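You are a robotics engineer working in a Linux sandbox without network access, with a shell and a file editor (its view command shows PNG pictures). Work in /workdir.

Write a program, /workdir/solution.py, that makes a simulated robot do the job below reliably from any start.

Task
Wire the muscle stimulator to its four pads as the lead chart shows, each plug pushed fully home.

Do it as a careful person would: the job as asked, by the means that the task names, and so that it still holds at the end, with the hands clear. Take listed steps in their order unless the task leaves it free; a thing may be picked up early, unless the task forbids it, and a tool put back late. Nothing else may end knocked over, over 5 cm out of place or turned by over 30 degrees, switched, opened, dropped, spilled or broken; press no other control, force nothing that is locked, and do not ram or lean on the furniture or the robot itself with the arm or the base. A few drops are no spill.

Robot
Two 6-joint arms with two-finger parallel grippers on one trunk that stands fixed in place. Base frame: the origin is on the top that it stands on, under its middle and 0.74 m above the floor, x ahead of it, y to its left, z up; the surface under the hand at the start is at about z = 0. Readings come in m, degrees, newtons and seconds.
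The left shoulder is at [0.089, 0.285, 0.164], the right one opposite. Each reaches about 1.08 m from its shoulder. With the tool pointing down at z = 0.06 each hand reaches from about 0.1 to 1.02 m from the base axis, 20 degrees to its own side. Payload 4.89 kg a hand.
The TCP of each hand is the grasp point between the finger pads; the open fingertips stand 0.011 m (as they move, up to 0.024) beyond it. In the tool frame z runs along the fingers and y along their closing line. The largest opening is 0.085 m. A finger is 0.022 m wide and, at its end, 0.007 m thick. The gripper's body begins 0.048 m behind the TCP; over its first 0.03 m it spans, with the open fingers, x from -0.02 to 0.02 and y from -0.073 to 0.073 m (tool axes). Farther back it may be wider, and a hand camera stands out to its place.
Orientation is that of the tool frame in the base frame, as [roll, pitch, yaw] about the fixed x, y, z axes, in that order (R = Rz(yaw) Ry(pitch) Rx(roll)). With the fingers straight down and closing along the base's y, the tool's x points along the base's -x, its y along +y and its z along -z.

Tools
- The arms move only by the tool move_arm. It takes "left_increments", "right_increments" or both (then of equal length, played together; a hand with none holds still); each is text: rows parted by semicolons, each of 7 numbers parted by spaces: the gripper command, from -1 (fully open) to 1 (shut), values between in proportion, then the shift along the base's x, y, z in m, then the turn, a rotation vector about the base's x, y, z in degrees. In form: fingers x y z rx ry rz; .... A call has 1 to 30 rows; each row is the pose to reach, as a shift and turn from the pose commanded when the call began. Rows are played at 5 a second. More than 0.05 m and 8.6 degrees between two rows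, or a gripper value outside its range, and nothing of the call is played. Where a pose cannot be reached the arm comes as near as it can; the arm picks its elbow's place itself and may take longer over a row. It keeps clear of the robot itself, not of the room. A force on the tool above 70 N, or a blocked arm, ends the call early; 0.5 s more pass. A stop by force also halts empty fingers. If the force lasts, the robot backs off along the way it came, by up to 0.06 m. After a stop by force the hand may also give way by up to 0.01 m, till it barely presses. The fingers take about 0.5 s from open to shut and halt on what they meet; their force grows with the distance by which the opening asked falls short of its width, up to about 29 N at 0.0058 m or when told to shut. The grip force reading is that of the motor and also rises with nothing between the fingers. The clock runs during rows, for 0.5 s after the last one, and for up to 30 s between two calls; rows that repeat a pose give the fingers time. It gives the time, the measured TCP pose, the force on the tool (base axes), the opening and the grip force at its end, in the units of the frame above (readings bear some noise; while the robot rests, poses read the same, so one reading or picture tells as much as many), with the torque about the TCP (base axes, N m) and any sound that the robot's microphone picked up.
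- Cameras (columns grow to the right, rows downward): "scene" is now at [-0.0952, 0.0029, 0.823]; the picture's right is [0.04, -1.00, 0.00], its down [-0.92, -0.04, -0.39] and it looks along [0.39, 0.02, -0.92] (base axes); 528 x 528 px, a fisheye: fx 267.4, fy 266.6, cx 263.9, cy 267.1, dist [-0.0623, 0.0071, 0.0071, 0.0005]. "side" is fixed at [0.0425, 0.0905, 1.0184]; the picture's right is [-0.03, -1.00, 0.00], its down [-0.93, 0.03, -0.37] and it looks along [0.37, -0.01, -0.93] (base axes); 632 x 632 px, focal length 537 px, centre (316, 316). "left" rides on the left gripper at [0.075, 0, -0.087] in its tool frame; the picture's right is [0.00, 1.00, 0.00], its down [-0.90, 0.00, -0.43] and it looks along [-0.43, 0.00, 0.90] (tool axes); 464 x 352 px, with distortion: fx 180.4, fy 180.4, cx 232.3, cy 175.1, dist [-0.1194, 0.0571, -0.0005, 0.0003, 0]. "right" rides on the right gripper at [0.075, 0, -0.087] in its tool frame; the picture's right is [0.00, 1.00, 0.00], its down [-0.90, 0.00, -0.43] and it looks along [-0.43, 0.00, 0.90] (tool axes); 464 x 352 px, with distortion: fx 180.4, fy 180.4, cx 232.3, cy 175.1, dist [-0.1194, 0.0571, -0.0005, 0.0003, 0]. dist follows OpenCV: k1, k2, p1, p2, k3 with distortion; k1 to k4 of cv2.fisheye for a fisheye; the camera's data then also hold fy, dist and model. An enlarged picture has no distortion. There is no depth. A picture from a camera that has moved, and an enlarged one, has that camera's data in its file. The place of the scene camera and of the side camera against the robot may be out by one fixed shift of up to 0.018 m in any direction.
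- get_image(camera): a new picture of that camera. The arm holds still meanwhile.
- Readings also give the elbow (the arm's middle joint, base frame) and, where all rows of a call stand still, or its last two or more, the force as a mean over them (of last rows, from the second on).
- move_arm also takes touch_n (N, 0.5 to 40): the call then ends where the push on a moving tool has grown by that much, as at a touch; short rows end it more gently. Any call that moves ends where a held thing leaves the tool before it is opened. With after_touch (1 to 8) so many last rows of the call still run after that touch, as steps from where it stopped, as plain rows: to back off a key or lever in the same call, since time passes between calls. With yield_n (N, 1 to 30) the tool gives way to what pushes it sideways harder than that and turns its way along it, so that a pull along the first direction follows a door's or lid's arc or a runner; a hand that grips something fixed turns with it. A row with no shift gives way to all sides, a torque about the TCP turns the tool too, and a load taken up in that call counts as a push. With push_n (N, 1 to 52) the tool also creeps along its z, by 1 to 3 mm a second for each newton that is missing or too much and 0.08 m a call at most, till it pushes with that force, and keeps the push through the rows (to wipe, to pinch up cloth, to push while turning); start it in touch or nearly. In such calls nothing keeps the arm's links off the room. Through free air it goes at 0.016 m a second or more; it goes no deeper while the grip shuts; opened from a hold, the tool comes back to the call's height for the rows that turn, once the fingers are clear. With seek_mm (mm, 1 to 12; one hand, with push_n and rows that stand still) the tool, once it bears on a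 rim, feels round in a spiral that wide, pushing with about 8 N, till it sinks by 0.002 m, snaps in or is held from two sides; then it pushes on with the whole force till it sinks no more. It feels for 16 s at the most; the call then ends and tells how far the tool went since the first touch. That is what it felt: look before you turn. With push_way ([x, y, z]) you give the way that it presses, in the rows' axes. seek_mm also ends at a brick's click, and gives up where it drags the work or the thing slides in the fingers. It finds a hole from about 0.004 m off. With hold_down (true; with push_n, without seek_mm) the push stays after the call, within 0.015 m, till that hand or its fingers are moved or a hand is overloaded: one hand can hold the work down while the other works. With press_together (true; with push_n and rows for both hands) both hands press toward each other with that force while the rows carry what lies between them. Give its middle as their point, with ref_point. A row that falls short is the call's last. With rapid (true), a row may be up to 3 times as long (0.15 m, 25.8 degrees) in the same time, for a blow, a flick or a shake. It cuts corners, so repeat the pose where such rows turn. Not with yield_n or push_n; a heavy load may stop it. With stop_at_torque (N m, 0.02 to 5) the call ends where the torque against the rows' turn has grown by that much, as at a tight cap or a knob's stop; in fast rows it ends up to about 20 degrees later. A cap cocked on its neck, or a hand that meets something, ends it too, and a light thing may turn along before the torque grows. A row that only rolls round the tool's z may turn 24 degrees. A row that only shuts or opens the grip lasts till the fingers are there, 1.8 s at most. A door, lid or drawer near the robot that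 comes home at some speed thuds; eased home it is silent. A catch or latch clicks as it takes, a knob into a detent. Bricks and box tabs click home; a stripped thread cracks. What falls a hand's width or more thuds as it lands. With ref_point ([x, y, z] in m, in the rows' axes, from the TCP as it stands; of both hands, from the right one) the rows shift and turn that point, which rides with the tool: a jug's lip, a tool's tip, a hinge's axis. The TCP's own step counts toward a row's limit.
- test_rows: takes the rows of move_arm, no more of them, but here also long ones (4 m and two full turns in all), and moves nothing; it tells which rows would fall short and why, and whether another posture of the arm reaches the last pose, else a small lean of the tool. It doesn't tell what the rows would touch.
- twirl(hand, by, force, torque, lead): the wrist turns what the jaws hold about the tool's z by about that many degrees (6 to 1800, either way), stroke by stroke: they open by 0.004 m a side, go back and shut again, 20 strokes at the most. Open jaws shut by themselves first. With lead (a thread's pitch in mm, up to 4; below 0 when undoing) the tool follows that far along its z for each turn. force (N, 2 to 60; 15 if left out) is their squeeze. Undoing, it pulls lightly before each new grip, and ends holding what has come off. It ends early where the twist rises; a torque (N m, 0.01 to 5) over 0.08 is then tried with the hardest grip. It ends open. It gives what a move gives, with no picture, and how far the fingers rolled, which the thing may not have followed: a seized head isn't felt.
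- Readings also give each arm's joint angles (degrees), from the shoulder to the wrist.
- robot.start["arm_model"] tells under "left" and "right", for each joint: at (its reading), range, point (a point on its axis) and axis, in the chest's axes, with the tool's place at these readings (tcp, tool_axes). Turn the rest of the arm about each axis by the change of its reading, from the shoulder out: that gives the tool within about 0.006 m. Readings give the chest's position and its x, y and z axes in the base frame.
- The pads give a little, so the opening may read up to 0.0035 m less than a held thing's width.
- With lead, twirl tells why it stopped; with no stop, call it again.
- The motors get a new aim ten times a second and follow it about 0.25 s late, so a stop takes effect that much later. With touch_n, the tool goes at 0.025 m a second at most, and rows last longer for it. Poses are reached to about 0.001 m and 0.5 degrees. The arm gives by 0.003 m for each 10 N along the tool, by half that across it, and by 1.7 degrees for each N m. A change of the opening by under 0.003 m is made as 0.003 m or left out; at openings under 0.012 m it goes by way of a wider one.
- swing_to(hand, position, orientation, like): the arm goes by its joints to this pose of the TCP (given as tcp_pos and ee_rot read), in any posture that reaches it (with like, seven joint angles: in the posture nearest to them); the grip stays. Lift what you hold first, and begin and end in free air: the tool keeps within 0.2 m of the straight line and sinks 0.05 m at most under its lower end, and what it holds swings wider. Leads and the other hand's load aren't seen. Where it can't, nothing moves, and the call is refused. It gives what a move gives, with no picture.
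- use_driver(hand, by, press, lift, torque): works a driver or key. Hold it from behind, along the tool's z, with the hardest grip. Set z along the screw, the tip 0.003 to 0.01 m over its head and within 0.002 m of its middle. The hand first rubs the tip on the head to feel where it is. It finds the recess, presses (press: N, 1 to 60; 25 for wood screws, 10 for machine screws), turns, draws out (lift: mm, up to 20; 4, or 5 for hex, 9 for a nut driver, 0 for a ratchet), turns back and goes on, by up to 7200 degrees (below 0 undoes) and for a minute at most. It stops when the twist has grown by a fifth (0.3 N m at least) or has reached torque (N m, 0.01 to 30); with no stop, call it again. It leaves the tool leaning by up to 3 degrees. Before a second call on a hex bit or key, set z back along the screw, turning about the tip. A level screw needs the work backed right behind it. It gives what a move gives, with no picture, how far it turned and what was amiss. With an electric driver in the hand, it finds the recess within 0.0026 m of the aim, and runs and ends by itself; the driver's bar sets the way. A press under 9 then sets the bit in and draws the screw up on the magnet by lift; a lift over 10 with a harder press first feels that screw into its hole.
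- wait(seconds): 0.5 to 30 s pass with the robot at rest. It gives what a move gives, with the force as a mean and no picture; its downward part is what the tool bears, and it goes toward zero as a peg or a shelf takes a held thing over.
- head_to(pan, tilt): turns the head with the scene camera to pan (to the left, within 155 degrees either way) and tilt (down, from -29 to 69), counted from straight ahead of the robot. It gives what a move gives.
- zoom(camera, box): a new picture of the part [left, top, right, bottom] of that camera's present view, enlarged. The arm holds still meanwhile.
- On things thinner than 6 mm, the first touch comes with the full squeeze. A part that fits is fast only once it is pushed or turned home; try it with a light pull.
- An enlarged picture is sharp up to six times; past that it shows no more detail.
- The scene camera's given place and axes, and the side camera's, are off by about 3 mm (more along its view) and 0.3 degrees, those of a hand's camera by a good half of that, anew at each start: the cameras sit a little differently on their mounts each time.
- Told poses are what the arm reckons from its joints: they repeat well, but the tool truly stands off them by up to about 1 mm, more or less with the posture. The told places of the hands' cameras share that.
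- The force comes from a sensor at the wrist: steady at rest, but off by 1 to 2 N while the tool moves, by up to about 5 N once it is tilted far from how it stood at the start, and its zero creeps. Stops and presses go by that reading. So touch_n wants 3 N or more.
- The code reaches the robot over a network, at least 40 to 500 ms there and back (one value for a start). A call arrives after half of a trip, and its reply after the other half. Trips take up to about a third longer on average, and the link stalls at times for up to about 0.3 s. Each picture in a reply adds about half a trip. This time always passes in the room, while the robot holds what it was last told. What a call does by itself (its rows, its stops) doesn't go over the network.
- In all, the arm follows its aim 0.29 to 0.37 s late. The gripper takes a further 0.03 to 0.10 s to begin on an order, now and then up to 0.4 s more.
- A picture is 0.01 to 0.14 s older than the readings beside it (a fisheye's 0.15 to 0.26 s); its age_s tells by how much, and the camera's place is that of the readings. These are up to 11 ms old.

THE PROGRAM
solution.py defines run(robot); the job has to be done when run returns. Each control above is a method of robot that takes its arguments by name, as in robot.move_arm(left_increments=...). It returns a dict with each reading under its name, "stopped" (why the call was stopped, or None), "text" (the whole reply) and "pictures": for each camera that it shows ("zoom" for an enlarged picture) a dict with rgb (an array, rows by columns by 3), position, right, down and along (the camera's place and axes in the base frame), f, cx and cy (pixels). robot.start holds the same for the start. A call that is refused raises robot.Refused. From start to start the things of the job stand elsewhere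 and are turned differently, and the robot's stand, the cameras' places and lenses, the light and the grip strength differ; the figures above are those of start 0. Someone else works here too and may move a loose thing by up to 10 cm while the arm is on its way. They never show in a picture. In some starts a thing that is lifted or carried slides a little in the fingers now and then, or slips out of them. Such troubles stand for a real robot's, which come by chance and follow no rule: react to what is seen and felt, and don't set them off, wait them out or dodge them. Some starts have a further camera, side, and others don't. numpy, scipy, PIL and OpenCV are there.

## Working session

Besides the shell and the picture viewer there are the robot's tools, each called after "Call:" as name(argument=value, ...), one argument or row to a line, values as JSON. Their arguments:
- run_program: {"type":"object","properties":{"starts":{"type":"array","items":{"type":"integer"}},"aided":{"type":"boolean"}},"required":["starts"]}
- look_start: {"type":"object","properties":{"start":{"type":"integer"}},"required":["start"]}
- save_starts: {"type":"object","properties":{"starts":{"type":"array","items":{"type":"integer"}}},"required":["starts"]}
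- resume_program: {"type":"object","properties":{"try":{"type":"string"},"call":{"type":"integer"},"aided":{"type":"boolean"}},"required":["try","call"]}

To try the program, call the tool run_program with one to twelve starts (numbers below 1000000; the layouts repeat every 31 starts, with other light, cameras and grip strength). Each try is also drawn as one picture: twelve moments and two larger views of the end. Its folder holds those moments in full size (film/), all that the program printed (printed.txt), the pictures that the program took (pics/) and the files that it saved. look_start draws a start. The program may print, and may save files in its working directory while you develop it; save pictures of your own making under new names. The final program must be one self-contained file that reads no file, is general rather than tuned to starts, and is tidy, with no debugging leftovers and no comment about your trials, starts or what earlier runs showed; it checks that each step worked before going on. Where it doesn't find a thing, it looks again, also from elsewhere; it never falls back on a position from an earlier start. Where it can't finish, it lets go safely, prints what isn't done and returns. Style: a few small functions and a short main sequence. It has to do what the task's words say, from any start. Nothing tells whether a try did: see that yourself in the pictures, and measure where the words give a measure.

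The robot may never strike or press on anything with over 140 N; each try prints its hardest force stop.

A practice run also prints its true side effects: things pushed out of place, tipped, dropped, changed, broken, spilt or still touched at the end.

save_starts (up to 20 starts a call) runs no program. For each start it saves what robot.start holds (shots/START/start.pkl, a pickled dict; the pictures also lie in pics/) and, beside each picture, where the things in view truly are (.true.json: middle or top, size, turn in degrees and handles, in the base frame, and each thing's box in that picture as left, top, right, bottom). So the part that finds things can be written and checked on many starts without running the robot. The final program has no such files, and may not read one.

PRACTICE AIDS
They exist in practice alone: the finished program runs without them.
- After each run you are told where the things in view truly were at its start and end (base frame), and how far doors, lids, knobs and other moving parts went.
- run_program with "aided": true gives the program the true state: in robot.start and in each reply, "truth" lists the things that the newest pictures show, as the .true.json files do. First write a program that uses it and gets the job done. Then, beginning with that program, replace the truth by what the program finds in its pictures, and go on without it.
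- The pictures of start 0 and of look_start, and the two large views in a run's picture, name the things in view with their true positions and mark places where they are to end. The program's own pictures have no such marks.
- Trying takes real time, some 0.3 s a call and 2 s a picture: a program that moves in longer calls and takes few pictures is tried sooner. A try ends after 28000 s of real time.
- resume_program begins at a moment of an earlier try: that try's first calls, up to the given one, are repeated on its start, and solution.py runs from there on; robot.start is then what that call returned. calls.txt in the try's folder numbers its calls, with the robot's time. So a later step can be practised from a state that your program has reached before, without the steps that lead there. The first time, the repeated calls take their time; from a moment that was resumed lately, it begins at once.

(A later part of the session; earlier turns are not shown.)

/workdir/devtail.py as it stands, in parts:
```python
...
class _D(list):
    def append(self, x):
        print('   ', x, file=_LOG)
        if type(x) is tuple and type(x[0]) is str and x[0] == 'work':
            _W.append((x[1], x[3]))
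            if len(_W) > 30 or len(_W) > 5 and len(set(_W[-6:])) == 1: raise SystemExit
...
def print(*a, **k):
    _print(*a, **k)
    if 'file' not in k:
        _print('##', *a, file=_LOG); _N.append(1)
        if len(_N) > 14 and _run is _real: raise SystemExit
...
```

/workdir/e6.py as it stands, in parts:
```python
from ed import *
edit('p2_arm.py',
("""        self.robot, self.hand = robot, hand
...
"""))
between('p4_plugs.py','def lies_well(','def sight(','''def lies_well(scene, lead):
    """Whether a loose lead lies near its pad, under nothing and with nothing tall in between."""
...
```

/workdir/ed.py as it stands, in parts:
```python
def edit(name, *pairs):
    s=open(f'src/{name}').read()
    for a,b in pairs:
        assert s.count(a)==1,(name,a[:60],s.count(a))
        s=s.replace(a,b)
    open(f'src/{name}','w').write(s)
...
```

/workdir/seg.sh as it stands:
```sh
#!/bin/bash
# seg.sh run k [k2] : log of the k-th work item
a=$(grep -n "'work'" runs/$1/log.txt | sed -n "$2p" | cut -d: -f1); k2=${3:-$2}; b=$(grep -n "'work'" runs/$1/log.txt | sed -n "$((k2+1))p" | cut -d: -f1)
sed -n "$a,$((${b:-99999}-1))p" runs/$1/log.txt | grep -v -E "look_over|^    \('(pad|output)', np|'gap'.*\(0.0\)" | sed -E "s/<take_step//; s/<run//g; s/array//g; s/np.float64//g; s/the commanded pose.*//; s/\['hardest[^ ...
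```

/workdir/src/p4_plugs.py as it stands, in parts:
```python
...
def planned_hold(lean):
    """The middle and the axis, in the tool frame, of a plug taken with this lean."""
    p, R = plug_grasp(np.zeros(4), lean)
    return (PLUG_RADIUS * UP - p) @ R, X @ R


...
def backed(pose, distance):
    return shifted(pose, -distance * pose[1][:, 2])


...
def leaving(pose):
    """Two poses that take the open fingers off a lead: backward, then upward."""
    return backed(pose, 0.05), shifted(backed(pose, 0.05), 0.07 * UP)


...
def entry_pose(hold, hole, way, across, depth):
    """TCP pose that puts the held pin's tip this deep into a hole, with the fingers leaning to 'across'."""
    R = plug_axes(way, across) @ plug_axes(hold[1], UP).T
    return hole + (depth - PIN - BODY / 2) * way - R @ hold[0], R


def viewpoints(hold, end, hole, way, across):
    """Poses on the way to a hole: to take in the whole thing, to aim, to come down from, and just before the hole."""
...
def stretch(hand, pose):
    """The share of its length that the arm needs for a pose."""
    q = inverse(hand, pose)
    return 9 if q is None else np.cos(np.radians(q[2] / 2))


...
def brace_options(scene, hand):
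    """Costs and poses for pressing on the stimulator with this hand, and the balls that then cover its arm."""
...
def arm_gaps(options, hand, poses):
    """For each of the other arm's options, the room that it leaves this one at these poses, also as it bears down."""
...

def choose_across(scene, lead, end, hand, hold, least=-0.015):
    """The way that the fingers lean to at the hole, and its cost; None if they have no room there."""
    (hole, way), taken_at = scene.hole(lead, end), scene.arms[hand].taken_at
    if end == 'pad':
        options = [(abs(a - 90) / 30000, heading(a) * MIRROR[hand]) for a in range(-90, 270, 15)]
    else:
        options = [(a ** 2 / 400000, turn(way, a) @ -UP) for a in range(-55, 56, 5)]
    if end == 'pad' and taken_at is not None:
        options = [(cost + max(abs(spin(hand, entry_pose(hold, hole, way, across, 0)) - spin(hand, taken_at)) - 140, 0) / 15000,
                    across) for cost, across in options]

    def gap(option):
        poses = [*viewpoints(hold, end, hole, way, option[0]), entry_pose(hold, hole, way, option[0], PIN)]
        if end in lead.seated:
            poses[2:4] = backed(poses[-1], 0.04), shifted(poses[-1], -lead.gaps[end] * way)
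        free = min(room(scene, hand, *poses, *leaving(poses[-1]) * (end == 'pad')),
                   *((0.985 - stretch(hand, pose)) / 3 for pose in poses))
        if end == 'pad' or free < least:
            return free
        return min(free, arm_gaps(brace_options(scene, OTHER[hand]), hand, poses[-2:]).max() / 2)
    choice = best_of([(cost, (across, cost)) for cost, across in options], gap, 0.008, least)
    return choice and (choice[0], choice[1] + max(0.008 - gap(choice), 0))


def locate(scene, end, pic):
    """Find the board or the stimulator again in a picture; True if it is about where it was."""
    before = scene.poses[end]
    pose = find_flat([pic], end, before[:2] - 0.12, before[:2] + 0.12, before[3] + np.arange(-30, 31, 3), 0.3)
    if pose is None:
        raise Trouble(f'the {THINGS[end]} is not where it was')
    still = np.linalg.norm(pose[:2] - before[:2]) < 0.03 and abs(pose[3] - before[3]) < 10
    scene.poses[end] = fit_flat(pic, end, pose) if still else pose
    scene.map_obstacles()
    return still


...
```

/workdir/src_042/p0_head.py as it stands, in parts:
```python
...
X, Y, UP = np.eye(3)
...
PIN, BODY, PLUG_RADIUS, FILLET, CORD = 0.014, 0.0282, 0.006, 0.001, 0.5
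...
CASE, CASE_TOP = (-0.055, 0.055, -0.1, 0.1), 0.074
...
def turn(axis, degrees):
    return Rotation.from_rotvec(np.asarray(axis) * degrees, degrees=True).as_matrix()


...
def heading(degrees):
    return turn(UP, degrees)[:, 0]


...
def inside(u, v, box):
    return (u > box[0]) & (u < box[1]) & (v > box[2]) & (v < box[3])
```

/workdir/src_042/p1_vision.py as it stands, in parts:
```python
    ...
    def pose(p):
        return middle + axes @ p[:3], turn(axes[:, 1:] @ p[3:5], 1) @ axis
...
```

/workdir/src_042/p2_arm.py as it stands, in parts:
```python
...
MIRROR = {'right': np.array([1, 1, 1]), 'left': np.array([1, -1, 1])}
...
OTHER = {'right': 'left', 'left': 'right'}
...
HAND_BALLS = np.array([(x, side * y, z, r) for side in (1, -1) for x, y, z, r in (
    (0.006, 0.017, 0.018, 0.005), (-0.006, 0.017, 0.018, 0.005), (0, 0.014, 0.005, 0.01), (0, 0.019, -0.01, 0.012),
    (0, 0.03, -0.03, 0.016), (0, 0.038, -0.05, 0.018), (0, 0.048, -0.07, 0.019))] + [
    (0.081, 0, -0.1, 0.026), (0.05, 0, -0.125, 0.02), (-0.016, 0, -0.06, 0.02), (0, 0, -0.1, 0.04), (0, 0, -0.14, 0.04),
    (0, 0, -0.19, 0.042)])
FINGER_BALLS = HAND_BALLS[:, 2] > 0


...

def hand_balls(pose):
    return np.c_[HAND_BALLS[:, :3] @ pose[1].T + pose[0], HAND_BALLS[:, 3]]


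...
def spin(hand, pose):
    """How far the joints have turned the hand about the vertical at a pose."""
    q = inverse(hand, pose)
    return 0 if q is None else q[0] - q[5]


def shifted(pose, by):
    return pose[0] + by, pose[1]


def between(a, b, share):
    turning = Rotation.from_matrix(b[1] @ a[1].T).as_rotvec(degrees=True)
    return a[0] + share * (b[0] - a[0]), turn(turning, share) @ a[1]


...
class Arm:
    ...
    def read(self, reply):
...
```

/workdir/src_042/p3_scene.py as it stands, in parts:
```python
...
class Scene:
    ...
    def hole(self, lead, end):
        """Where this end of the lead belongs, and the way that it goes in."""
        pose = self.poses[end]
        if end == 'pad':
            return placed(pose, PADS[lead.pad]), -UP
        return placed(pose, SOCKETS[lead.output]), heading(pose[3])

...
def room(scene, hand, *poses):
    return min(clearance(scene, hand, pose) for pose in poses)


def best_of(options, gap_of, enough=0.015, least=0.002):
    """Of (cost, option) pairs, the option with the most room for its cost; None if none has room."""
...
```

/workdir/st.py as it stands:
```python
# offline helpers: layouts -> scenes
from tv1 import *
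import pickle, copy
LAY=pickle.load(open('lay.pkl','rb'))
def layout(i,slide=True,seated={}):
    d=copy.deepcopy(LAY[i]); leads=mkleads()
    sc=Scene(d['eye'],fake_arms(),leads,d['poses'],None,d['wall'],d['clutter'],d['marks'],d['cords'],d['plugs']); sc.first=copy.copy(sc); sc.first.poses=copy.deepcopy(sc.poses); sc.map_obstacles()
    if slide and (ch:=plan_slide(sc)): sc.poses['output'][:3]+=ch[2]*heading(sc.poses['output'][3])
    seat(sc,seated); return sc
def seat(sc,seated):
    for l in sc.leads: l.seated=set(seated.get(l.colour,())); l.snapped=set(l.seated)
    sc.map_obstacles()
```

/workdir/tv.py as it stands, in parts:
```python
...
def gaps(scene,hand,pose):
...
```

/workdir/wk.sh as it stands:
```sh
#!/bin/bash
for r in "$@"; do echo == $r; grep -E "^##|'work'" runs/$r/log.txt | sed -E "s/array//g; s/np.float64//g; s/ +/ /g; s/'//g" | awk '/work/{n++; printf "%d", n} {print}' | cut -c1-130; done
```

```bash
cd /workdir && cat t16.py t15.py pre.py ed.py; for r in 042_start15 042_start16 042_start18 042_start45 042_start13; do ./wk.sh $r; done
```

```text
def trial(robot):
    arms = {h: Arm(robot, h) for h in MIRROR}; head = Head(robot); head.aim(15)
    arm = arms['right']; arm.opening = GAPE
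    def ft():
        r = robot.wait(seconds=0.5); return np.array(r['right_wrist_force']), np.array(r['right_wrist_torque'])
    def see():
        p = arm.pose[0]
        head.look([p + [a, b, c] for a in (-0.1, 0.1) for b in (-0.12, 0.12) for c in (-0.1, 0.1)])
    arm.play(straight(arm.told, shifted(arm.told, -0.03 * UP), 0.01))
    start = arm.told; f0, t0 = ft()
    arm.play(straight(arm.told, shifted(arm.told, 0.12 * UP), 0.005), 30, touch_n=3.5)
    f1, t1 = ft(); F, T = f1 - f0, t1 - t0
    print(f0, t0, f1, t1, 'line', np.cross(F, T) / (F @ F), 'tool', np.cross(F, T) / (F @ F) @ arm.pose[1], unit(F) @ arm.pose[1])
    arm.play(straight(arm.told, shifted(arm.told, -0.04 * UP), 0.01))
    p, R = arm.told; hook = np.array([0, 0.045, -0.08]); peg = R[:, 1]
    R2 = turn(unit(np.cross(peg, -UP)), np.degrees(np.arccos(-peg[2])) - 20) @ R
    goal = p + R @ hook - R2 @ hook, R2
    print(inverse('right', goal), goal[0])
    arm.go(goal, 0.02); see()
    away = -unit(peg * [1, 1, 0])
    print(arm.play(straight(arm.told, shifted(arm.told, 0.12 * UP + 0.04 * away), 0.005), 30, touch_n=3.5)); see()

def read_wiring(head):
    head.chart = look_at_chart(head)
    leads = [Lead('red',0,'C',2),Lead('blue',1,'B',1),Lead('yellow',2,'D',3),Lead('green',3,'A',0)]
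    for l in leads:
        l.seated = set(PRESET.get(l.colour, ('pad', 'output'))); l.snapped = set(l.seated); l.moved = bool(l.seated); l.gaps = {e: 0 for e in l.seated}
    return leads
PRESET = {'blue': ['pad']}

def read_wiring(head):
    head.chart = look_at_chart(head)
    leads = [Lead('red',0,'C',2),Lead('blue',1,'B',1),Lead('yellow',2,'D',3),Lead('green',3,'A',0)]
    for l in leads:
        l.seated = set(PRESET.get(l.colour, ('pad', 'output'))); l.snapped = set(l.seated); l.moved = bool(l.seated); l.gaps = {e: 0 for e in l.seated}
    return leads
def edit(name, *pairs):
    s=open(f'src/{name}').read()
    for a,b in pairs:
        assert s.count(a)==1,(name,a[:60],s.count(a))
        s=s.replace(a,b)
    open(f'src/{name}','w').write(s)
def between(name,a,b,new):
    s=open(f'src/{name}').read(); i=s.index(a); j=s.index(b,i) if b else len(s)
    open(f'src/{name}','w').write(s[:i]+new+s[j:])
== 042_start15
## green lead: there is no room to move it
1 (work, red, [pad, output], plug_in, ([ 0.345 , -0.0335, 0. , 150. ]), (pad, left, 48))
2 (work, red, [output], plug_in, ([ 0.3585, 0.01 , 0. , 240. ]), (output, left, -12))
## green lead: there is no room to move it
3 (work, blue, [pad, output], plug_in, ([ 0.1095, -0.038 , 0. , 160. ]), (pad, left, 42))
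4 (work, blue, [output], plug_in, ([ 0.1305, 0.0055, 0. , 190. ]), (output, right, 7))
## green lead: there is no room to move it
## yellow lead: it is not in view
5## no lead can be worked on
6 (work, green, [pad, output], move_lead, ([ 0.2775, 0.595 , 0. , 170. ]), )
7 (work, green, [pad, output], move_lead, ([ 0.5535, 0.0295, 0. , 150. ]), )
8 (work, green, [pad, output], plug_in, ([ 0.426 , -0.0515, 0. , 300. ]), (pad, right, 48))
9 (work, green, [output], plug_in, ([ 0.4905, -0.077 , 0. , 280. ]), (output, right, 7))
10 (work, yellow, [pad, output], move_lead, ([ 0.4275, 0.7435, 0. , 40. ]), )
11 (work, yellow, [pad, output], plug_in, ([ 0.2835, 0.004 , 0. , 160. ]), (pad, left, 48))
12 (work, yellow, [output], plug_in, ([ 0.444 , -0.0635, 0. , 260. ]), (output, right, 7))
== 042_start16
1 (work, red, [pad, output], slide_back, ([ 0.33 , 0.392, 0. , -3. ]), ((0.02875026555875379),))
2 (work, red, [pad, output], move_lead, ([ 0.1875, 0.04 , 0. , 20. ]), )
3 (work, green, [pad, output], move_lead, ([ 0.2115, 0.4675, 0. , 30. ]), )
4 (work, red, [pad, output], plug_in, ([ 0.219, 0.025, 0. , 160. ]), (pad, left, 42))
## red lead: a cord lies across its plug
5 (work, red, [pad, output], plug_in, ([ 0.1725, -0.0335, 0. , 150. ]), (pad, left, 36))
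6 (work, red, [output], move_lead, ([0.255, 0.025, 0. , 0. ]), )
7 (work, red, [output], plug_in, ([ 0.1395, -0.0215, 0. , 200. ]), (output, left, -5))
## red lead: the left arm did not get there: None
8 (work, red, [output], plug_in, ([ 0.138 , -0.0155, 0. , 230. ]), (output, left, -12))
9 (work, green, [pad, output], move_lead, ([0.198, 0.034, 0. , 0. ]), )
10 (work, green, [pad, output], plug_in, ([ 0.1605, 0.07 , 0. , 110. ]), (pad, left, 42))
11 (work, green, [output], plug_in, ([ 0.3135, -0.041 , 0. , 330. ]), (output, right, -5))
12 (work, blue, [pad, output], move_lead, ([ 0.447 , -0.1475, 0. , 30. ]), )
13 (work, blue, [pad, output], plug_in, ([ 0.381 , -0.1265, 0. , 170. ]), (pad, left, 55))
14 (work, blue, [output], plug_in, ([ 0.408 , -0.1055, 0. , 290. ]), (output, left, -12))
## blue lead: the left arm did not get there: None
15 (work, blue, [output], plug_in, ([ 0.4065, -0.104 , 0. , 300. ]), (output, right, -5))
16 (work, yellow, [pad, output], move_lead, ([ 0.3765, 0.6625, 0. , 40. ]), )
17 (work, yellow, [pad, output], plug_in, ([ 0.303 , -0.0335, 0. , 190. ]), (pad, right, 42))
18 (work, yellow, [output], plug_in, ([ 0.342 , 0.0025, 0. , 220. ]), (output, left, -5))
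== 042_start18
1 (work, green, [pad, output], move_lead, ([0.2625, 0.493 , 0. , 0. ]), )
2 (work, red, [pad, output], plug_in, ([ 0.2235, 0.0865, 0. , 200. ]), (pad, right, 42))
3 (work, red, [output], plug_in, ([ 0.2475, 0.034 , 0. , 230. ]), (output, left, 7))
4 (work, green, [pad, output], plug_in, ([ 0.4635, -0.071 , 0. , 110. ]), (pad, left, 36))
5 (work, green, [output], move_lead, ([ 0.4305, 0.133 , 0. , 130. ]), )
6 (work, green, [output], plug_in, ([ 0.4185, 0.058 , 0. , 260. ]), (output, right, -12))
7 (work, blue, [pad, output], plug_in, ([ 0.213 , -0.0185, 0. , 140. ]), (pad, left, 36))
8 (work, blue, [output], plug_in, ([ 0.1965, -0.068 , 0. , 240. ]), (output, right, 7))
9 (work, yellow, [pad, output], move_lead, ([ 0.417 , 0.7465, 0. , 20. ]), )
10 (work, yellow, [pad, output], plug_in, ([ 0.2775, 0.004 , 0. , 170. ]), (pad, right, 48))
11 (work, yellow, [output], move_lead, ([ 0.423 , 0.0385, 0. , 10. ]), )
12 (work, yellow, [output], plug_in, ([ 0.384 , 0.0145, 0. , 280. ]), (output, right, 7))
== 042_start45
1 (work, red, [pad, output], move_lead, ([ 0.15 , 0.1405, 0. , 40. ]), )
2 (work, green, [pad, output], move_lead, ([ 0.2385, 0.5305, 0. , 140. ]), )
3 (work, yellow, [pad, output], move_lead, ([ 0.1545, 0.6385, 0. , 140. ]), )
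4 (work, red, [pad, output], plug_in, ([ 0.153 , 0.0445, 0. , 250. ]), (pad, right, 48))
5 (work, red, [output], plug_in, ([ 0.159, 0.088, 0. , 250. ]), (output, left, -5))
6 (work, red, [output], push_again, ([0.2982, 0.5094, 0.036 ]), )
7 (work, green, [pad, output], plug_in, ([ 0.1935, 0.07 , 0. , 250. ]), (pad, right, 48))
8 (work, green, [output], move_lead, ([ 0.18 , 0.118, 0. , 210. ]), )
9 (work, green, [output], plug_in, ([ 0.159, -0.065, 0. , 230. ]), (output, left, -12))
## green lead: the left arm did not get there: None
10 (work, green, [output], plug_in, ([ 0.159 , -0.0635, 0. , 220. ]), (output, left, -20))
11 (work, blue, [pad, output], move_lead, ([0.4725, 0.0385, 0. , 0. ]), )
12 (work, blue, [pad, output], plug_in, ([ 0.1785, -0.02 , 0. , 300. ]), (pad, right, 48))
13 (work, blue, [output], move_lead, ([ 0.081 , 0.0475, 0. , 230. ]), )
14 (work, blue, [output], plug_in, ([ 0.1995, -0.083 , 0. , 210. ]), (output, left, -20))
15 (work, yellow, [pad, output], plug_in, ([ 0.3045, -0.008 , 0. , 190. ]), (pad, right, 42))
16 (work, yellow, [output], move_lead, ([ 0.267 , 0.1015, 0.008 , 210. ]), )
17 (work, yellow, [output], plug_in, ([ 0.144 , -0.0815, 0. , 230. ]), (output, left, -12))
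== 042_start13
1 (work, yellow, [pad, output], move_lead, ([ 0.1635, 0.676 , 0. , 160. ]), )
2 (work, red, [pad, output], plug_in, ([ 0.153, 0.118, 0. , 160. ]), (pad, left, 48))
3 (work, red, [output], plug_in, ([ 0.138, 0.07 , 0. , 160. ]), (output, left, 7))
## red lead: the right hand does not bear on the stimulator
4 (work, red, [output], push_again, ([0.3016, 0.519 , 0.036 ]), )
5 (work, green, [pad, output], move_lead, ([ 0.48 , 0.7735, 0. , 170. ]), )
6 (work, green, [pad, output], plug_in, ([ 0.1815, -0.0485, 0. , 210. ]), (pad, right, 48))
7 (work, green, [output], plug_in, ([ 0.216 , -0.0485, 0. , 240. ]), (output, right, 7))
## the pad board or the stimulator is not in view
## the pad board or the stimulator is not in view
## the pad board or the stimulator is not in view
## the pad board or the stimulator is not in view
## the pad board or the stimulator is not in view
## the pad board or the stimulator is not in view
## Not done: the blue lead into pad B, the blue lead into output 2, the yellow lead into pad D, the yellow lead into output 3
```

```bash
cd /workdir && W=210 ./seg.sh 042_start45 5 6 | sed -n '12,90p'
```

```text
163 z045 look<check_hold<pick_plug left real 601
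 ('plug', 0.68, ([-0.8862, 1.0966, -0.0311, 0.0104, -0.1736, 0.0224]))
 ('aside', -1.1, -1.05, -0.9)
164 t356 travel<carry<plug_in l [0.2744 0.2828 0.3542] [151, 4, 1] F [0.2, -1.0, 0.2] w 0.0116 43.9 
165 t359 travel<carry<plug_in l [0.2892 0.5476 0.1815] [150, 4, 1] F [0.4, -0.8, -0.3] w 0.0116 43.2 
166 z046 look<carry<plug_in left real 619
 ('flat', (1.0), ([ 0.3338, 0.4397, 0.0012, 2.7288, 0.0364, -0.106 ]))
167 t361 take_aim<plug_in l [0.2667 0.5105 0.1214] [150, 4, 0] F [0.3, -1.0, 0.2] w 0.0116 43.7 
168 z047 look<take_aim<plug_in left real 624
 ('flat', (1.0), ([ 0.3334, 0.4398, 0.0011, 2.7051, 0.0693, -0.2636]))
169 z048 look<check_hold<plug_in left real 624
 ('plug', 0.57, ([ 1.8461, 0.1283, -0.1769, -0.0422, 0.1242, -0.1121]))
 ('aside', -1.17, -1.17, 1.8)
 ('duck', (0.005999999999999998), 0)
170 t364 plug_in l [0.2274 0.5089 0.0533] [150, 4, 0] F [0.2, -0.9, 0.0] w 0.0116 44.6 
171 t365 find_hole<plug_in l [0.237 0.5087 0.053 ] [150, 4, 0] F [-0.1, -1.1, -0.1] w 0.0116 43.6 
172 t367 find_hole<plug_in l [0.237 0.5092 0.0528] [150, 4, 0] F [-0.3, -1.3, 0.0] w 0.0116 43.3 row 4 (left hand): TOUCH; the c
 ('peck', (0, 0), -2.4, (([ 0.009 , -0.0012, 0.0174]), ([ 0.9963, 0. , -0.0862])))
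173 t368 find_hole<plug_in l [0.2344 0.5096 0.0539] [150, 4, 1] F [0.2, -1.0, -0.3] w 0.0116 43.7 
174 t368 find_hole<plug_in l [0.2365 0.5086 0.0525] [150, 4, 1] F [0.6, -1.5, 0.0] w 0.0116 43.8 
175 t370 find_hole<plug_in l [0.237 0.5086 0.0525] [150, 4, 0] F [-0.3, -1.1, 0.0] w 0.0116 44.0 row 3 (left hand): TOUCH; the c
 ('peck', (0, 1.6), -2.3, (([ 0.009 , -0.0012, 0.0174]), ([ 0.9963, 0. , -0.0862])))
176 t370 find_hole<plug_in l [0.2346 0.5085 0.0514] [150, 4, 0] F [0.2, -1.1, -0.4] w 0.0116 43.7 
177 t371 find_hole<plug_in l [0.2366 0.5106 0.0548] [150, 4, 0] F [0.5, -1.3, -0.3] w 0.0116 43.6 
178 t373 find_hole<plug_in l [0.2371 0.5104 0.0547] [150, 4, 0] F [-0.6, -1.6, -0.6] w 0.0116 44.3 row 4 (left hand): TOUCH; the c
 ('peck', (0, -1.6), -2.1, (([ 0.009 , -0.0012, 0.0174]), ([ 0.9963, 0. , -0.0862])))
179 t374 find_hole<plug_in l [0.2346 0.5095 0.0545] [150, 4, 0] F [0.8, -1.2, 0.0] w 0.0116 43.8 
180 t374 find_hole<plug_in l [0.2364 0.5087 0.0534] [150, 4, 0] F [0.7, -1.1, -0.1] w 0.0116 43.8 
181 t376 find_hole<plug_in l [0.2371 0.5085 0.0532] [150, 4, 0] F [-0.1, -0.9, -0.2] w 0.0116 44.0 row 3 (left hand): TOUCH; the c
 ('peck', (1.5, 0), -2.2, (([ 0.009 , -0.0012, 0.0174]), ([ 0.9963, 0. , -0.0862])))
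182 t376 find_hole<plug_in l [0.234 0.5077 0.0545] [150, 4, 0] F [1.0, -1.1, -0.1] w 0.0116 43.6 
183 t377 find_hole<plug_in l [0.2373 0.5099 0.053 ] [150, 4, 0] F [-0.2, -1.6, 0.6] w 0.0116 43.2 
184 t379 find_hole<plug_in l [0.2373 0.5104 0.0529] [150, 4, 0] F [-0.5, -1.6, 0.2] w 0.0116 43.6 row 4 (left hand): TOUCH; the c
 ('peck', (-1.5, 0), -2.1, (([ 0.009 , -0.0012, 0.0174]), ([ 0.9963, 0. , -0.0862])))
185 t380 find_hole<plug_in l [0.234 0.5104 0.0528] [150, 4, 1] F [0.6, -1.5, -0.1] w 0.0116 44.0 
186 t380 find_hole<plug_in l [0.2371 0.508 0.0506] [150, 4, 1] F [0.4, -1.0, -0.3] w 0.0116 43.2 
187 t382 find_hole<plug_in l [0.2392 0.5072 0.0497] [150, 4, 0] F [-0.1, -1.0, -0.7] w 0.0116 44.0 row 6 (left hand): TOUCH; the c
 ('peck', (0, 3.2), -0.2, (([ 0.009 , -0.0012, 0.0174]), ([ 0.9963, 0. , -0.0862])))
188 t383 find_hole<plug_in l [0.2346 0.5081 0.0517] [150, 4, 0] F [0.6, -1.2, -0.5] w 0.0116 44.0 
189 t384 find_hole<plug_in l [0.2367 0.5114 0.0567] [150, 4, 0] F [0.5, -1.2, -0.2] w 0.0116 43.8 
190 t385 find_hole<plug_in l [0.2371 0.5116 0.0567] [150, 4, 0] F [-0.2, -1.3, -0.5] w 0.0116 44.7 row 4 (left hand): TOUCH; the c
 ('peck', (0, -3.2), -1.9, (([ 0.009 , -0.0012, 0.0174]), ([ 0.9963, 0. , -0.0862])))
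191 t386 find_hole<plug_in l [0.2341 0.5116 0.0557] [150, 4, 0] F [0.7, -1.4, -0.2] w 0.0116 43.8 
192 t387 plug_in l [0.2275 0.5086 0.0996] [150, 4, 0] F [0.5, -1.1, -0.5] w 0.0116 44.0 
193 t388 take_aim<plug_in l [0.2646 0.5107 0.1208] [150, 4, 0] F [0.4, -1.7, -0.4] w 0.0116 43.9 
194 z049 look<take_aim<plug_in left real 685
 ('flat', (1.0), ([ 0.3335, 0.4398, 0.0013, 2.6503, 0.0714, -0.2449]))
195 z050 look<check_hold<plug_in left real 685
 ('plug', 0.6, ([-0.0559, -0.2325, -0.184 , -0.0499, 0.0989, -0.0752]))
 ('aside', -0.94, -0.99, -0.1)
 ('duck', (0.0), 0.007)
196 t391 plug_in l [0.227 0.5093 0.0534] [150, 4, 0] F [0.5, -1.4, -0.2] w 0.0116 43.9 
197 t392 find_hole<plug_in l [0.2373 0.5095 0.0531] [150, 4, 0] F [0.2, -1.4, -0.1] w 0.0116 44.1 
198 t393 find_hole<plug_in l [0.2374 0.5095 0.0531] [150, 4, 0] F [-1.1, -1.7, -0.2] w 0.0116 44.1 row 4 (left hand): TOUCH; the c
 ('peck', (0, 0), -2.1, (([ 0.009 , -0.001 , 0.0174]), ([ 0.9963, 0. , -0.0862])))
199 t394 find_hole<plug_in l [0.2339 0.5093 0.0531] [150, 4, 0] F [0.9, -1.4, -0.3] w 0.0116 44.1 
200 t395 find_hole<plug_in l [0.2374 0.5081 0.052 ] [150, 4, 0] F [0.5, -1.4, -0.2] w 0.0116 43.7 
201 t398 find_hole<plug_in l [0.2447 0.5105 0.0508] [150, 5, 0] F [-5.5, 2.4, -5.3] w 0.0116 43.2 
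 ('peck', (0, 1.6), 5.1, (([ 0.009 , -0.001 , 0.0174]), ([ 0.9963, 0. , -0.0862])))
202 t403 travel<brace<push_home r [0.3523 0.2192 0.2622] [-152, 6, -46] F [-0.6, 0.5, 0.0] w 0.0124 0.1 oF [-4.5, 2.3, -4.7] 
203 t406 travel<brace<push_home r [0.3285 0.2986 0.1432] [-129, -24, -12] F [-1.3, 2.0, 1.0] w 0.0124 0.0 oF [-4.3, 2.4, -5.1] 
204 t407 brace<push_home<plug_in r [0.3532 0.3416 0.1084] [-129, -24, -12] F [-1.9, 2.2, 0.5] w 0.0124 0.0 oF [-4.3, 2.0, -5.3] 
205 t409 bear_down<push_home<plug_in r [0.3546 0.3387 0.0899] [-127, -25, -13] F [0.4, -6.7, 47.9] w 0.0156 6.2 oF [-3.9, 2.7, -6.8] 
206 t411 bear_down<push_home<plug_in r [0.3545 0.3386 0.0898] [-126, -26, -13] F [8.5, 0.5, 49.7] w 0.0156 6.9 oF [-4.0, 2.5, -6.5] 
207 t412 bear_down<push_home<plug_in r [0.3544 0.3386 0.0898] [-126, -26, -13] F [10.9, 0.6, 49.8] w 0.0156 7.1 oF [-4.2, 2.8, -6.5] 
208 t415 push<push_home<plug_in l [0.2598 0.515 0.0513] [151, 5, 0] F [6.2, 0.1, -3.7] w 0.0116 43.4 oF [9.3, -0.3, 49.7] row 12 (left hand): TOUCH; the 
209 t416 push<push_home<plug_in l [0.2597 0.515 0.0513] [151, 5, 0] F [8.0, 0.0, -3.3] w 0.0116 43.1 oF [9.5, 0.0, 49.8] 
 ('pushed', 20.2, ([ 6.2351, -5.3024, -0.0886]))
210 t418 grip<push_home<plug_in l [0.2598 0.5151 0.0517] [151, 5, 0] F [0.5, -1.2, -0.1] w 0.0172 0.0 oF [9.2, -0.3, 49.8] 
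211 t419 grip<push_home<plug_in l [0.2597 0.5153 0.0515] [151, 5, 0] F [-0.1, -1.0, 1.5] w 0.0116 44.2 oF [9.4, -0.3, 49.7] 
212 t421 bear_down<push_home<plug_in r [0.3533 0.3383 0.09 ] [-126, -25, -13] F [8.4, -2.7, 49.8] w 0.016 8.0 
213 t422 bear_down<push_home<plug_in r [0.3532 0.3382 0.09 ] [-126, -25, -13] F [11.4, 0.9, 49.4] w 0.016 7.1 
214 t424 push<push_home<plug_in l [0.2637 0.5162 0.0517] [151, 6, 0] F [-19.8, 5.0, 1.8] w 0.0116 43.5 oF [9.4, -0.3, 50.2] 
215 t425 push<push_home<plug_in l [0.2637 0.5161 0.0517] [151, 6, 0] F [8.5, 1.5, -0.2] w 0.0116 43.5 oF [10.5, 1.1, 49.8] 
 ('pushed', 23.9, ([ 9.9327, -5.9442, -0.4921]))
216 t427 grip<push_home<plug_in l [0.2637 0.5162 0.0521] [151, 6, 0] F [0.2, -1.2, 0.0] w 0.0168 0.0 oF [10.0, 0.6, 49.9] 
217 t428 grip<push_home<plug_in l [0.2635 0.5164 0.0518] [151, 6, 0] F [-0.8, -0.2, 0.5] w 0.0116 43.8 oF [10.0, 0.3, 49.8] 
218 t430 bear_down<push_home<plug_in r [0.3524 0.3379 0.0897] [-126, -25, -13] F [10.0, 0.6, 49.8] w 0.016 8.5 
219 t432 push<push_home<plug_in l [0.2688 0.5178 0.0518] [151, 7, -1] F [-16.5, 7.8, -0.1] w 0.0116 44.1 oF [8.2, 0.1, 49.9] 
```

```bash
cd /workdir && grep -h "'duck'" runs/04[12]*/log.txt | sort | uniq -c; grep "'duck'" runs/041_start12/log.txt; cat > q.py <<'EOF'
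import glob,re
for f in sorted(glob.glob('runs/0[34]*/log.txt')):
    if int(f.split('/')[1][:3])<33: continue
    L=open(f).read().split('\n'); W=[i for i,l in enumerate(L) if "'work'" in l]+[len(L)]
    for k,(a,b) in enumerate(zip(W,W[1:]),1):
        m=re.search(r"'work', '(\w+)'.*'plug_in'.*\('output', '(\w+)', (-?\d+)\)",L[a])
        if not m: continue
        seg=L[a:b]; p=[re.search(r"'peck', (\(.*?\)), ([-\d.]+)",l).groups() for l in seg if "'peck'" in l]
        ax=[re.search(r"([-\d.]+)\)$",l).group(1) for l in seg if "'aside'" in l]
        if len(p)>1: print(f.split('/')[1],k,m.groups(),ax,' '.join(f'{a}{b}' for a,b in p))
EOF
python q.py
```

```text
      1     ('duck', np.float64(0.0), 0)
      1     ('duck', np.float64(0.0), 0.007)
      3     ('duck', np.float64(0.005999999999999998), 0)
      1     ('duck', np.float64(0.005999999999999998), 0.007)
      1     ('duck', np.float64(0.005999999999999998), 0.014)
      1     ('duck', np.float64(0.011999999999999997), 0)
      3     ('duck', np.float64(0.011999999999999997), 0.014)
      1     ('duck', np.float64(0.018), 0.014)
      1     ('duck', np.float64(0.020000000000000004), 0.014)
      2     ('duck', np.float64(0.024), 0.014)
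      2     ('duck', np.float64(0.03), 0.007)
      9     ('duck', np.float64(0.03), 0.014)
    ('duck', np.float64(0.011999999999999997), 0)
033_start4 6 ('red', 'right', '7') ['0.5', '0.5'] (0, 0)1.0 (0, 1.6)-0.3 (0, -1.6)3.6
034_start9 10 ('blue', 'right', '7') ['-0.0', '1.3'] (0, 0)0.9 (0, 1.6)-0.8 (0, -1.6)3.7
035_start12 19 ('blue', 'left', '-5') ['-1.1', '-0.4'] (0, 0)0.9 (0, 1.6)-0.6 (0, -1.6)4.8
035_start14 12 ('green', 'right', '-5') ['-0.4', '0.4'] (0, 0)0.2 (0, 1.6)3.6
035_start14 15 ('blue', 'left', '-5') ['0.0', '-1.2'] (0, 0)1.0 (0, 1.6)-1.0 (0, -1.6)0.1 (1.5, 0)0.8 (-1.5, 0)4.5
035_start4 9 ('green', 'right', '-12') ['-1.0', '1.4'] (0, 0)-0.2 (0, 1.6)5.1
042_start15 4 ('blue', 'right', '7') ['0.7', '0.7'] (0, 0)2.6 (0, 1.6)0.1 (0, -1.6)4.5
042_start16 18 ('yellow', 'left', '-5') ['1.1', '-1.3'] (0, 0)-1.3 (0, 1.6)-0.6 (0, -1.6)-1.6 (1.5, 0)-1.6 (-1.5, 0)-1.4 (0, 3.2)3.6
042_start18 3 ('red', 'left', '7') ['0.4', '-1.9'] (0, 0)1.0 (0, 1.6)0.0 (0, -1.6)3.9
042_start18 6 ('green', 'right', '-12') ['0.6', '-0.8'] (0, 0)-2.2 (0, 1.6)3.0
042_start45 5 ('red', 'left', '-5') ['-0.9', '1.8', '-0.1'] (0, 0)-2.4 (0, 1.6)-2.3 (0, -1.6)-2.1 (1.5, 0)-2.2 (-1.5, 0)-2.1 (0, 3.2)-0.2 (0, -3.2)-1.9 (0, 0)-2.1 (0, 1.6)5.1
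042_start51 10 ('green', 'left', '7') ['0.5', '-1.1'] (0, 0)1.8 (0, 1.6)1.5 (0, -1.6)-0.4 (1.5, 0)3.9
042_start51 14 ('blue', 'right', '-20') ['-0.8', '0.3', '-1.3'] (0, 0)4.0 (0, 0)6.7
```

```bash
cd /workdir && cat > q.py <<'EOF'
from ed import *
edit('p2_arm.py',
("FINGER_BALLS = HAND_BALLS[:, 2] > 0\n",
 "FINGER_BALLS = HAND_BALLS[:, 2] > 0\n"
 "KNUCKLE_EDGES = np.array([(0.0165, y, z, 0) for y in (0.019, -0.019) for z in np.linspace(-0.06, -0.02, 11)])\n"),
("""def hand_balls(pose):
    return np.c_[HAND_BALLS[:, :3] @ pose[1].T + pose[0], HAND_BALLS[:, 3]]
""","""def hand_balls(pose, balls=HAND_BALLS):
    return np.c_[balls[:, :3] @ pose[1].T + pose[0], balls[:, 3]]
"""))
between('p4_plugs.py','def choose_across','def locate','''def fouls_case(scene, pose):
    """Whether the inner knuckles, which are wider than the fingers, would meet the stimulator's top edge."""
    case = scene.poses['output']
    u, v, height = ((hand_balls(pose, KNUCKLE_EDGES)[:, :3] - case[:3]) @ turn(UP, case[3])).T
    return (inside(u, v, CASE) & (height < CASE_TOP)).any()


def choose_across(scene, lead, end, hand, hold, least=-0.015):
    """The way that the fingers lean to at the hole, and its cost; None if they have no room there."""
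    (hole, way), taken_at = scene.hole(lead, end), scene.arms[hand].taken_at
    if end == 'pad':
        options = [(abs(a - 90) / 30000, heading(a) * MIRROR[hand]) for a in range(-90, 270, 15)]
    else:
        options = [(a ** 2 / 400000, turn(way, a) @ -UP) for a in range(-55, 56, 5)]
    if end == 'pad' and taken_at is not None:
        options = [(cost + max(abs(spin(hand, entry_pose(hold, hole, way, across, 0)) - spin(hand, taken_at)) - 140, 0) / 15000,
                    across) for cost, across in options]

    def gap(option):
        poses = [*viewpoints(hold, end, hole, way, option[0]), entry_pose(hold, hole, way, option[0], PIN)]
        if end in lead.seated:
            poses[2:4] = backed(poses[-1], 0.04), shifted(poses[-1], -lead.gaps[end] * way)
        if fouls_case(scene, poses[-1]):
            return -1
        free = min(room(scene, hand, *poses, *leaving(poses[-1]) * (end == 'pad')),
                   *((0.985 - stretch(hand, pose)) / 3 for pose in poses))
        if end == 'pad' or free < least:
            return free
        return min(free, arm_gaps(brace_options(scene, OTHER[hand]), hand, poses[-2:]).max() / 2)
    choice = best_of([(cost, (across, cost)) for cost, across in options], gap, 0.008, least)
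    return choice and (choice[0], choice[1] + max(0.008 - gap(choice), 0))


''')
EOF
python q.py; cat > q.py <<'EOF'
from st import *
sc=layout(20); sc.poses['output'][:]=0; 
for lean in (7,-5,-12,-20):
    hold=planned_hold(lean); hole,way=sc.hole(sc.leads[1],'output'); row=[]
    for a in range(0,56,5):
        d=next((d for d in np.arange(0,0.025,0.0005) if fouls_case(sc,entry_pose(hold,hole,way,turn(way,a)@-UP,d))),0.099)
        row.append(f'{a}:{d*1e3:.1f}')
    print(lean,np.round(hold[0]*1e3,1),' '.join(row))
EOF
python q.py
```

```text
7 [ 6.1  0.  20. ] 0:99.0 5:99.0 10:23.0 15:23.0 20:23.0 25:23.0 30:23.0 35:23.0 40:23.0 45:23.0 50:23.0 55:23.0
-5 [ 8.3  0.  18.1] 0:17.0 5:17.0 10:16.5 15:16.5 20:16.0 25:16.0 30:15.5 35:15.0 40:14.5 45:14.0 50:13.5 55:13.5
-12 [11.6  0.  17.6] 0:16.0 5:15.0 10:15.0 15:14.0 20:14.0 25:13.5 30:12.5 35:11.0 40:10.0 45:8.5 50:7.5 55:7.5
-20 [17.8  0.  15. ] 0:16.5 5:16.5 10:15.0 15:15.0 20:13.5 25:12.0 30:11.0 35:9.5 40:6.5 45:4.0 50:4.0 55:4.0
```

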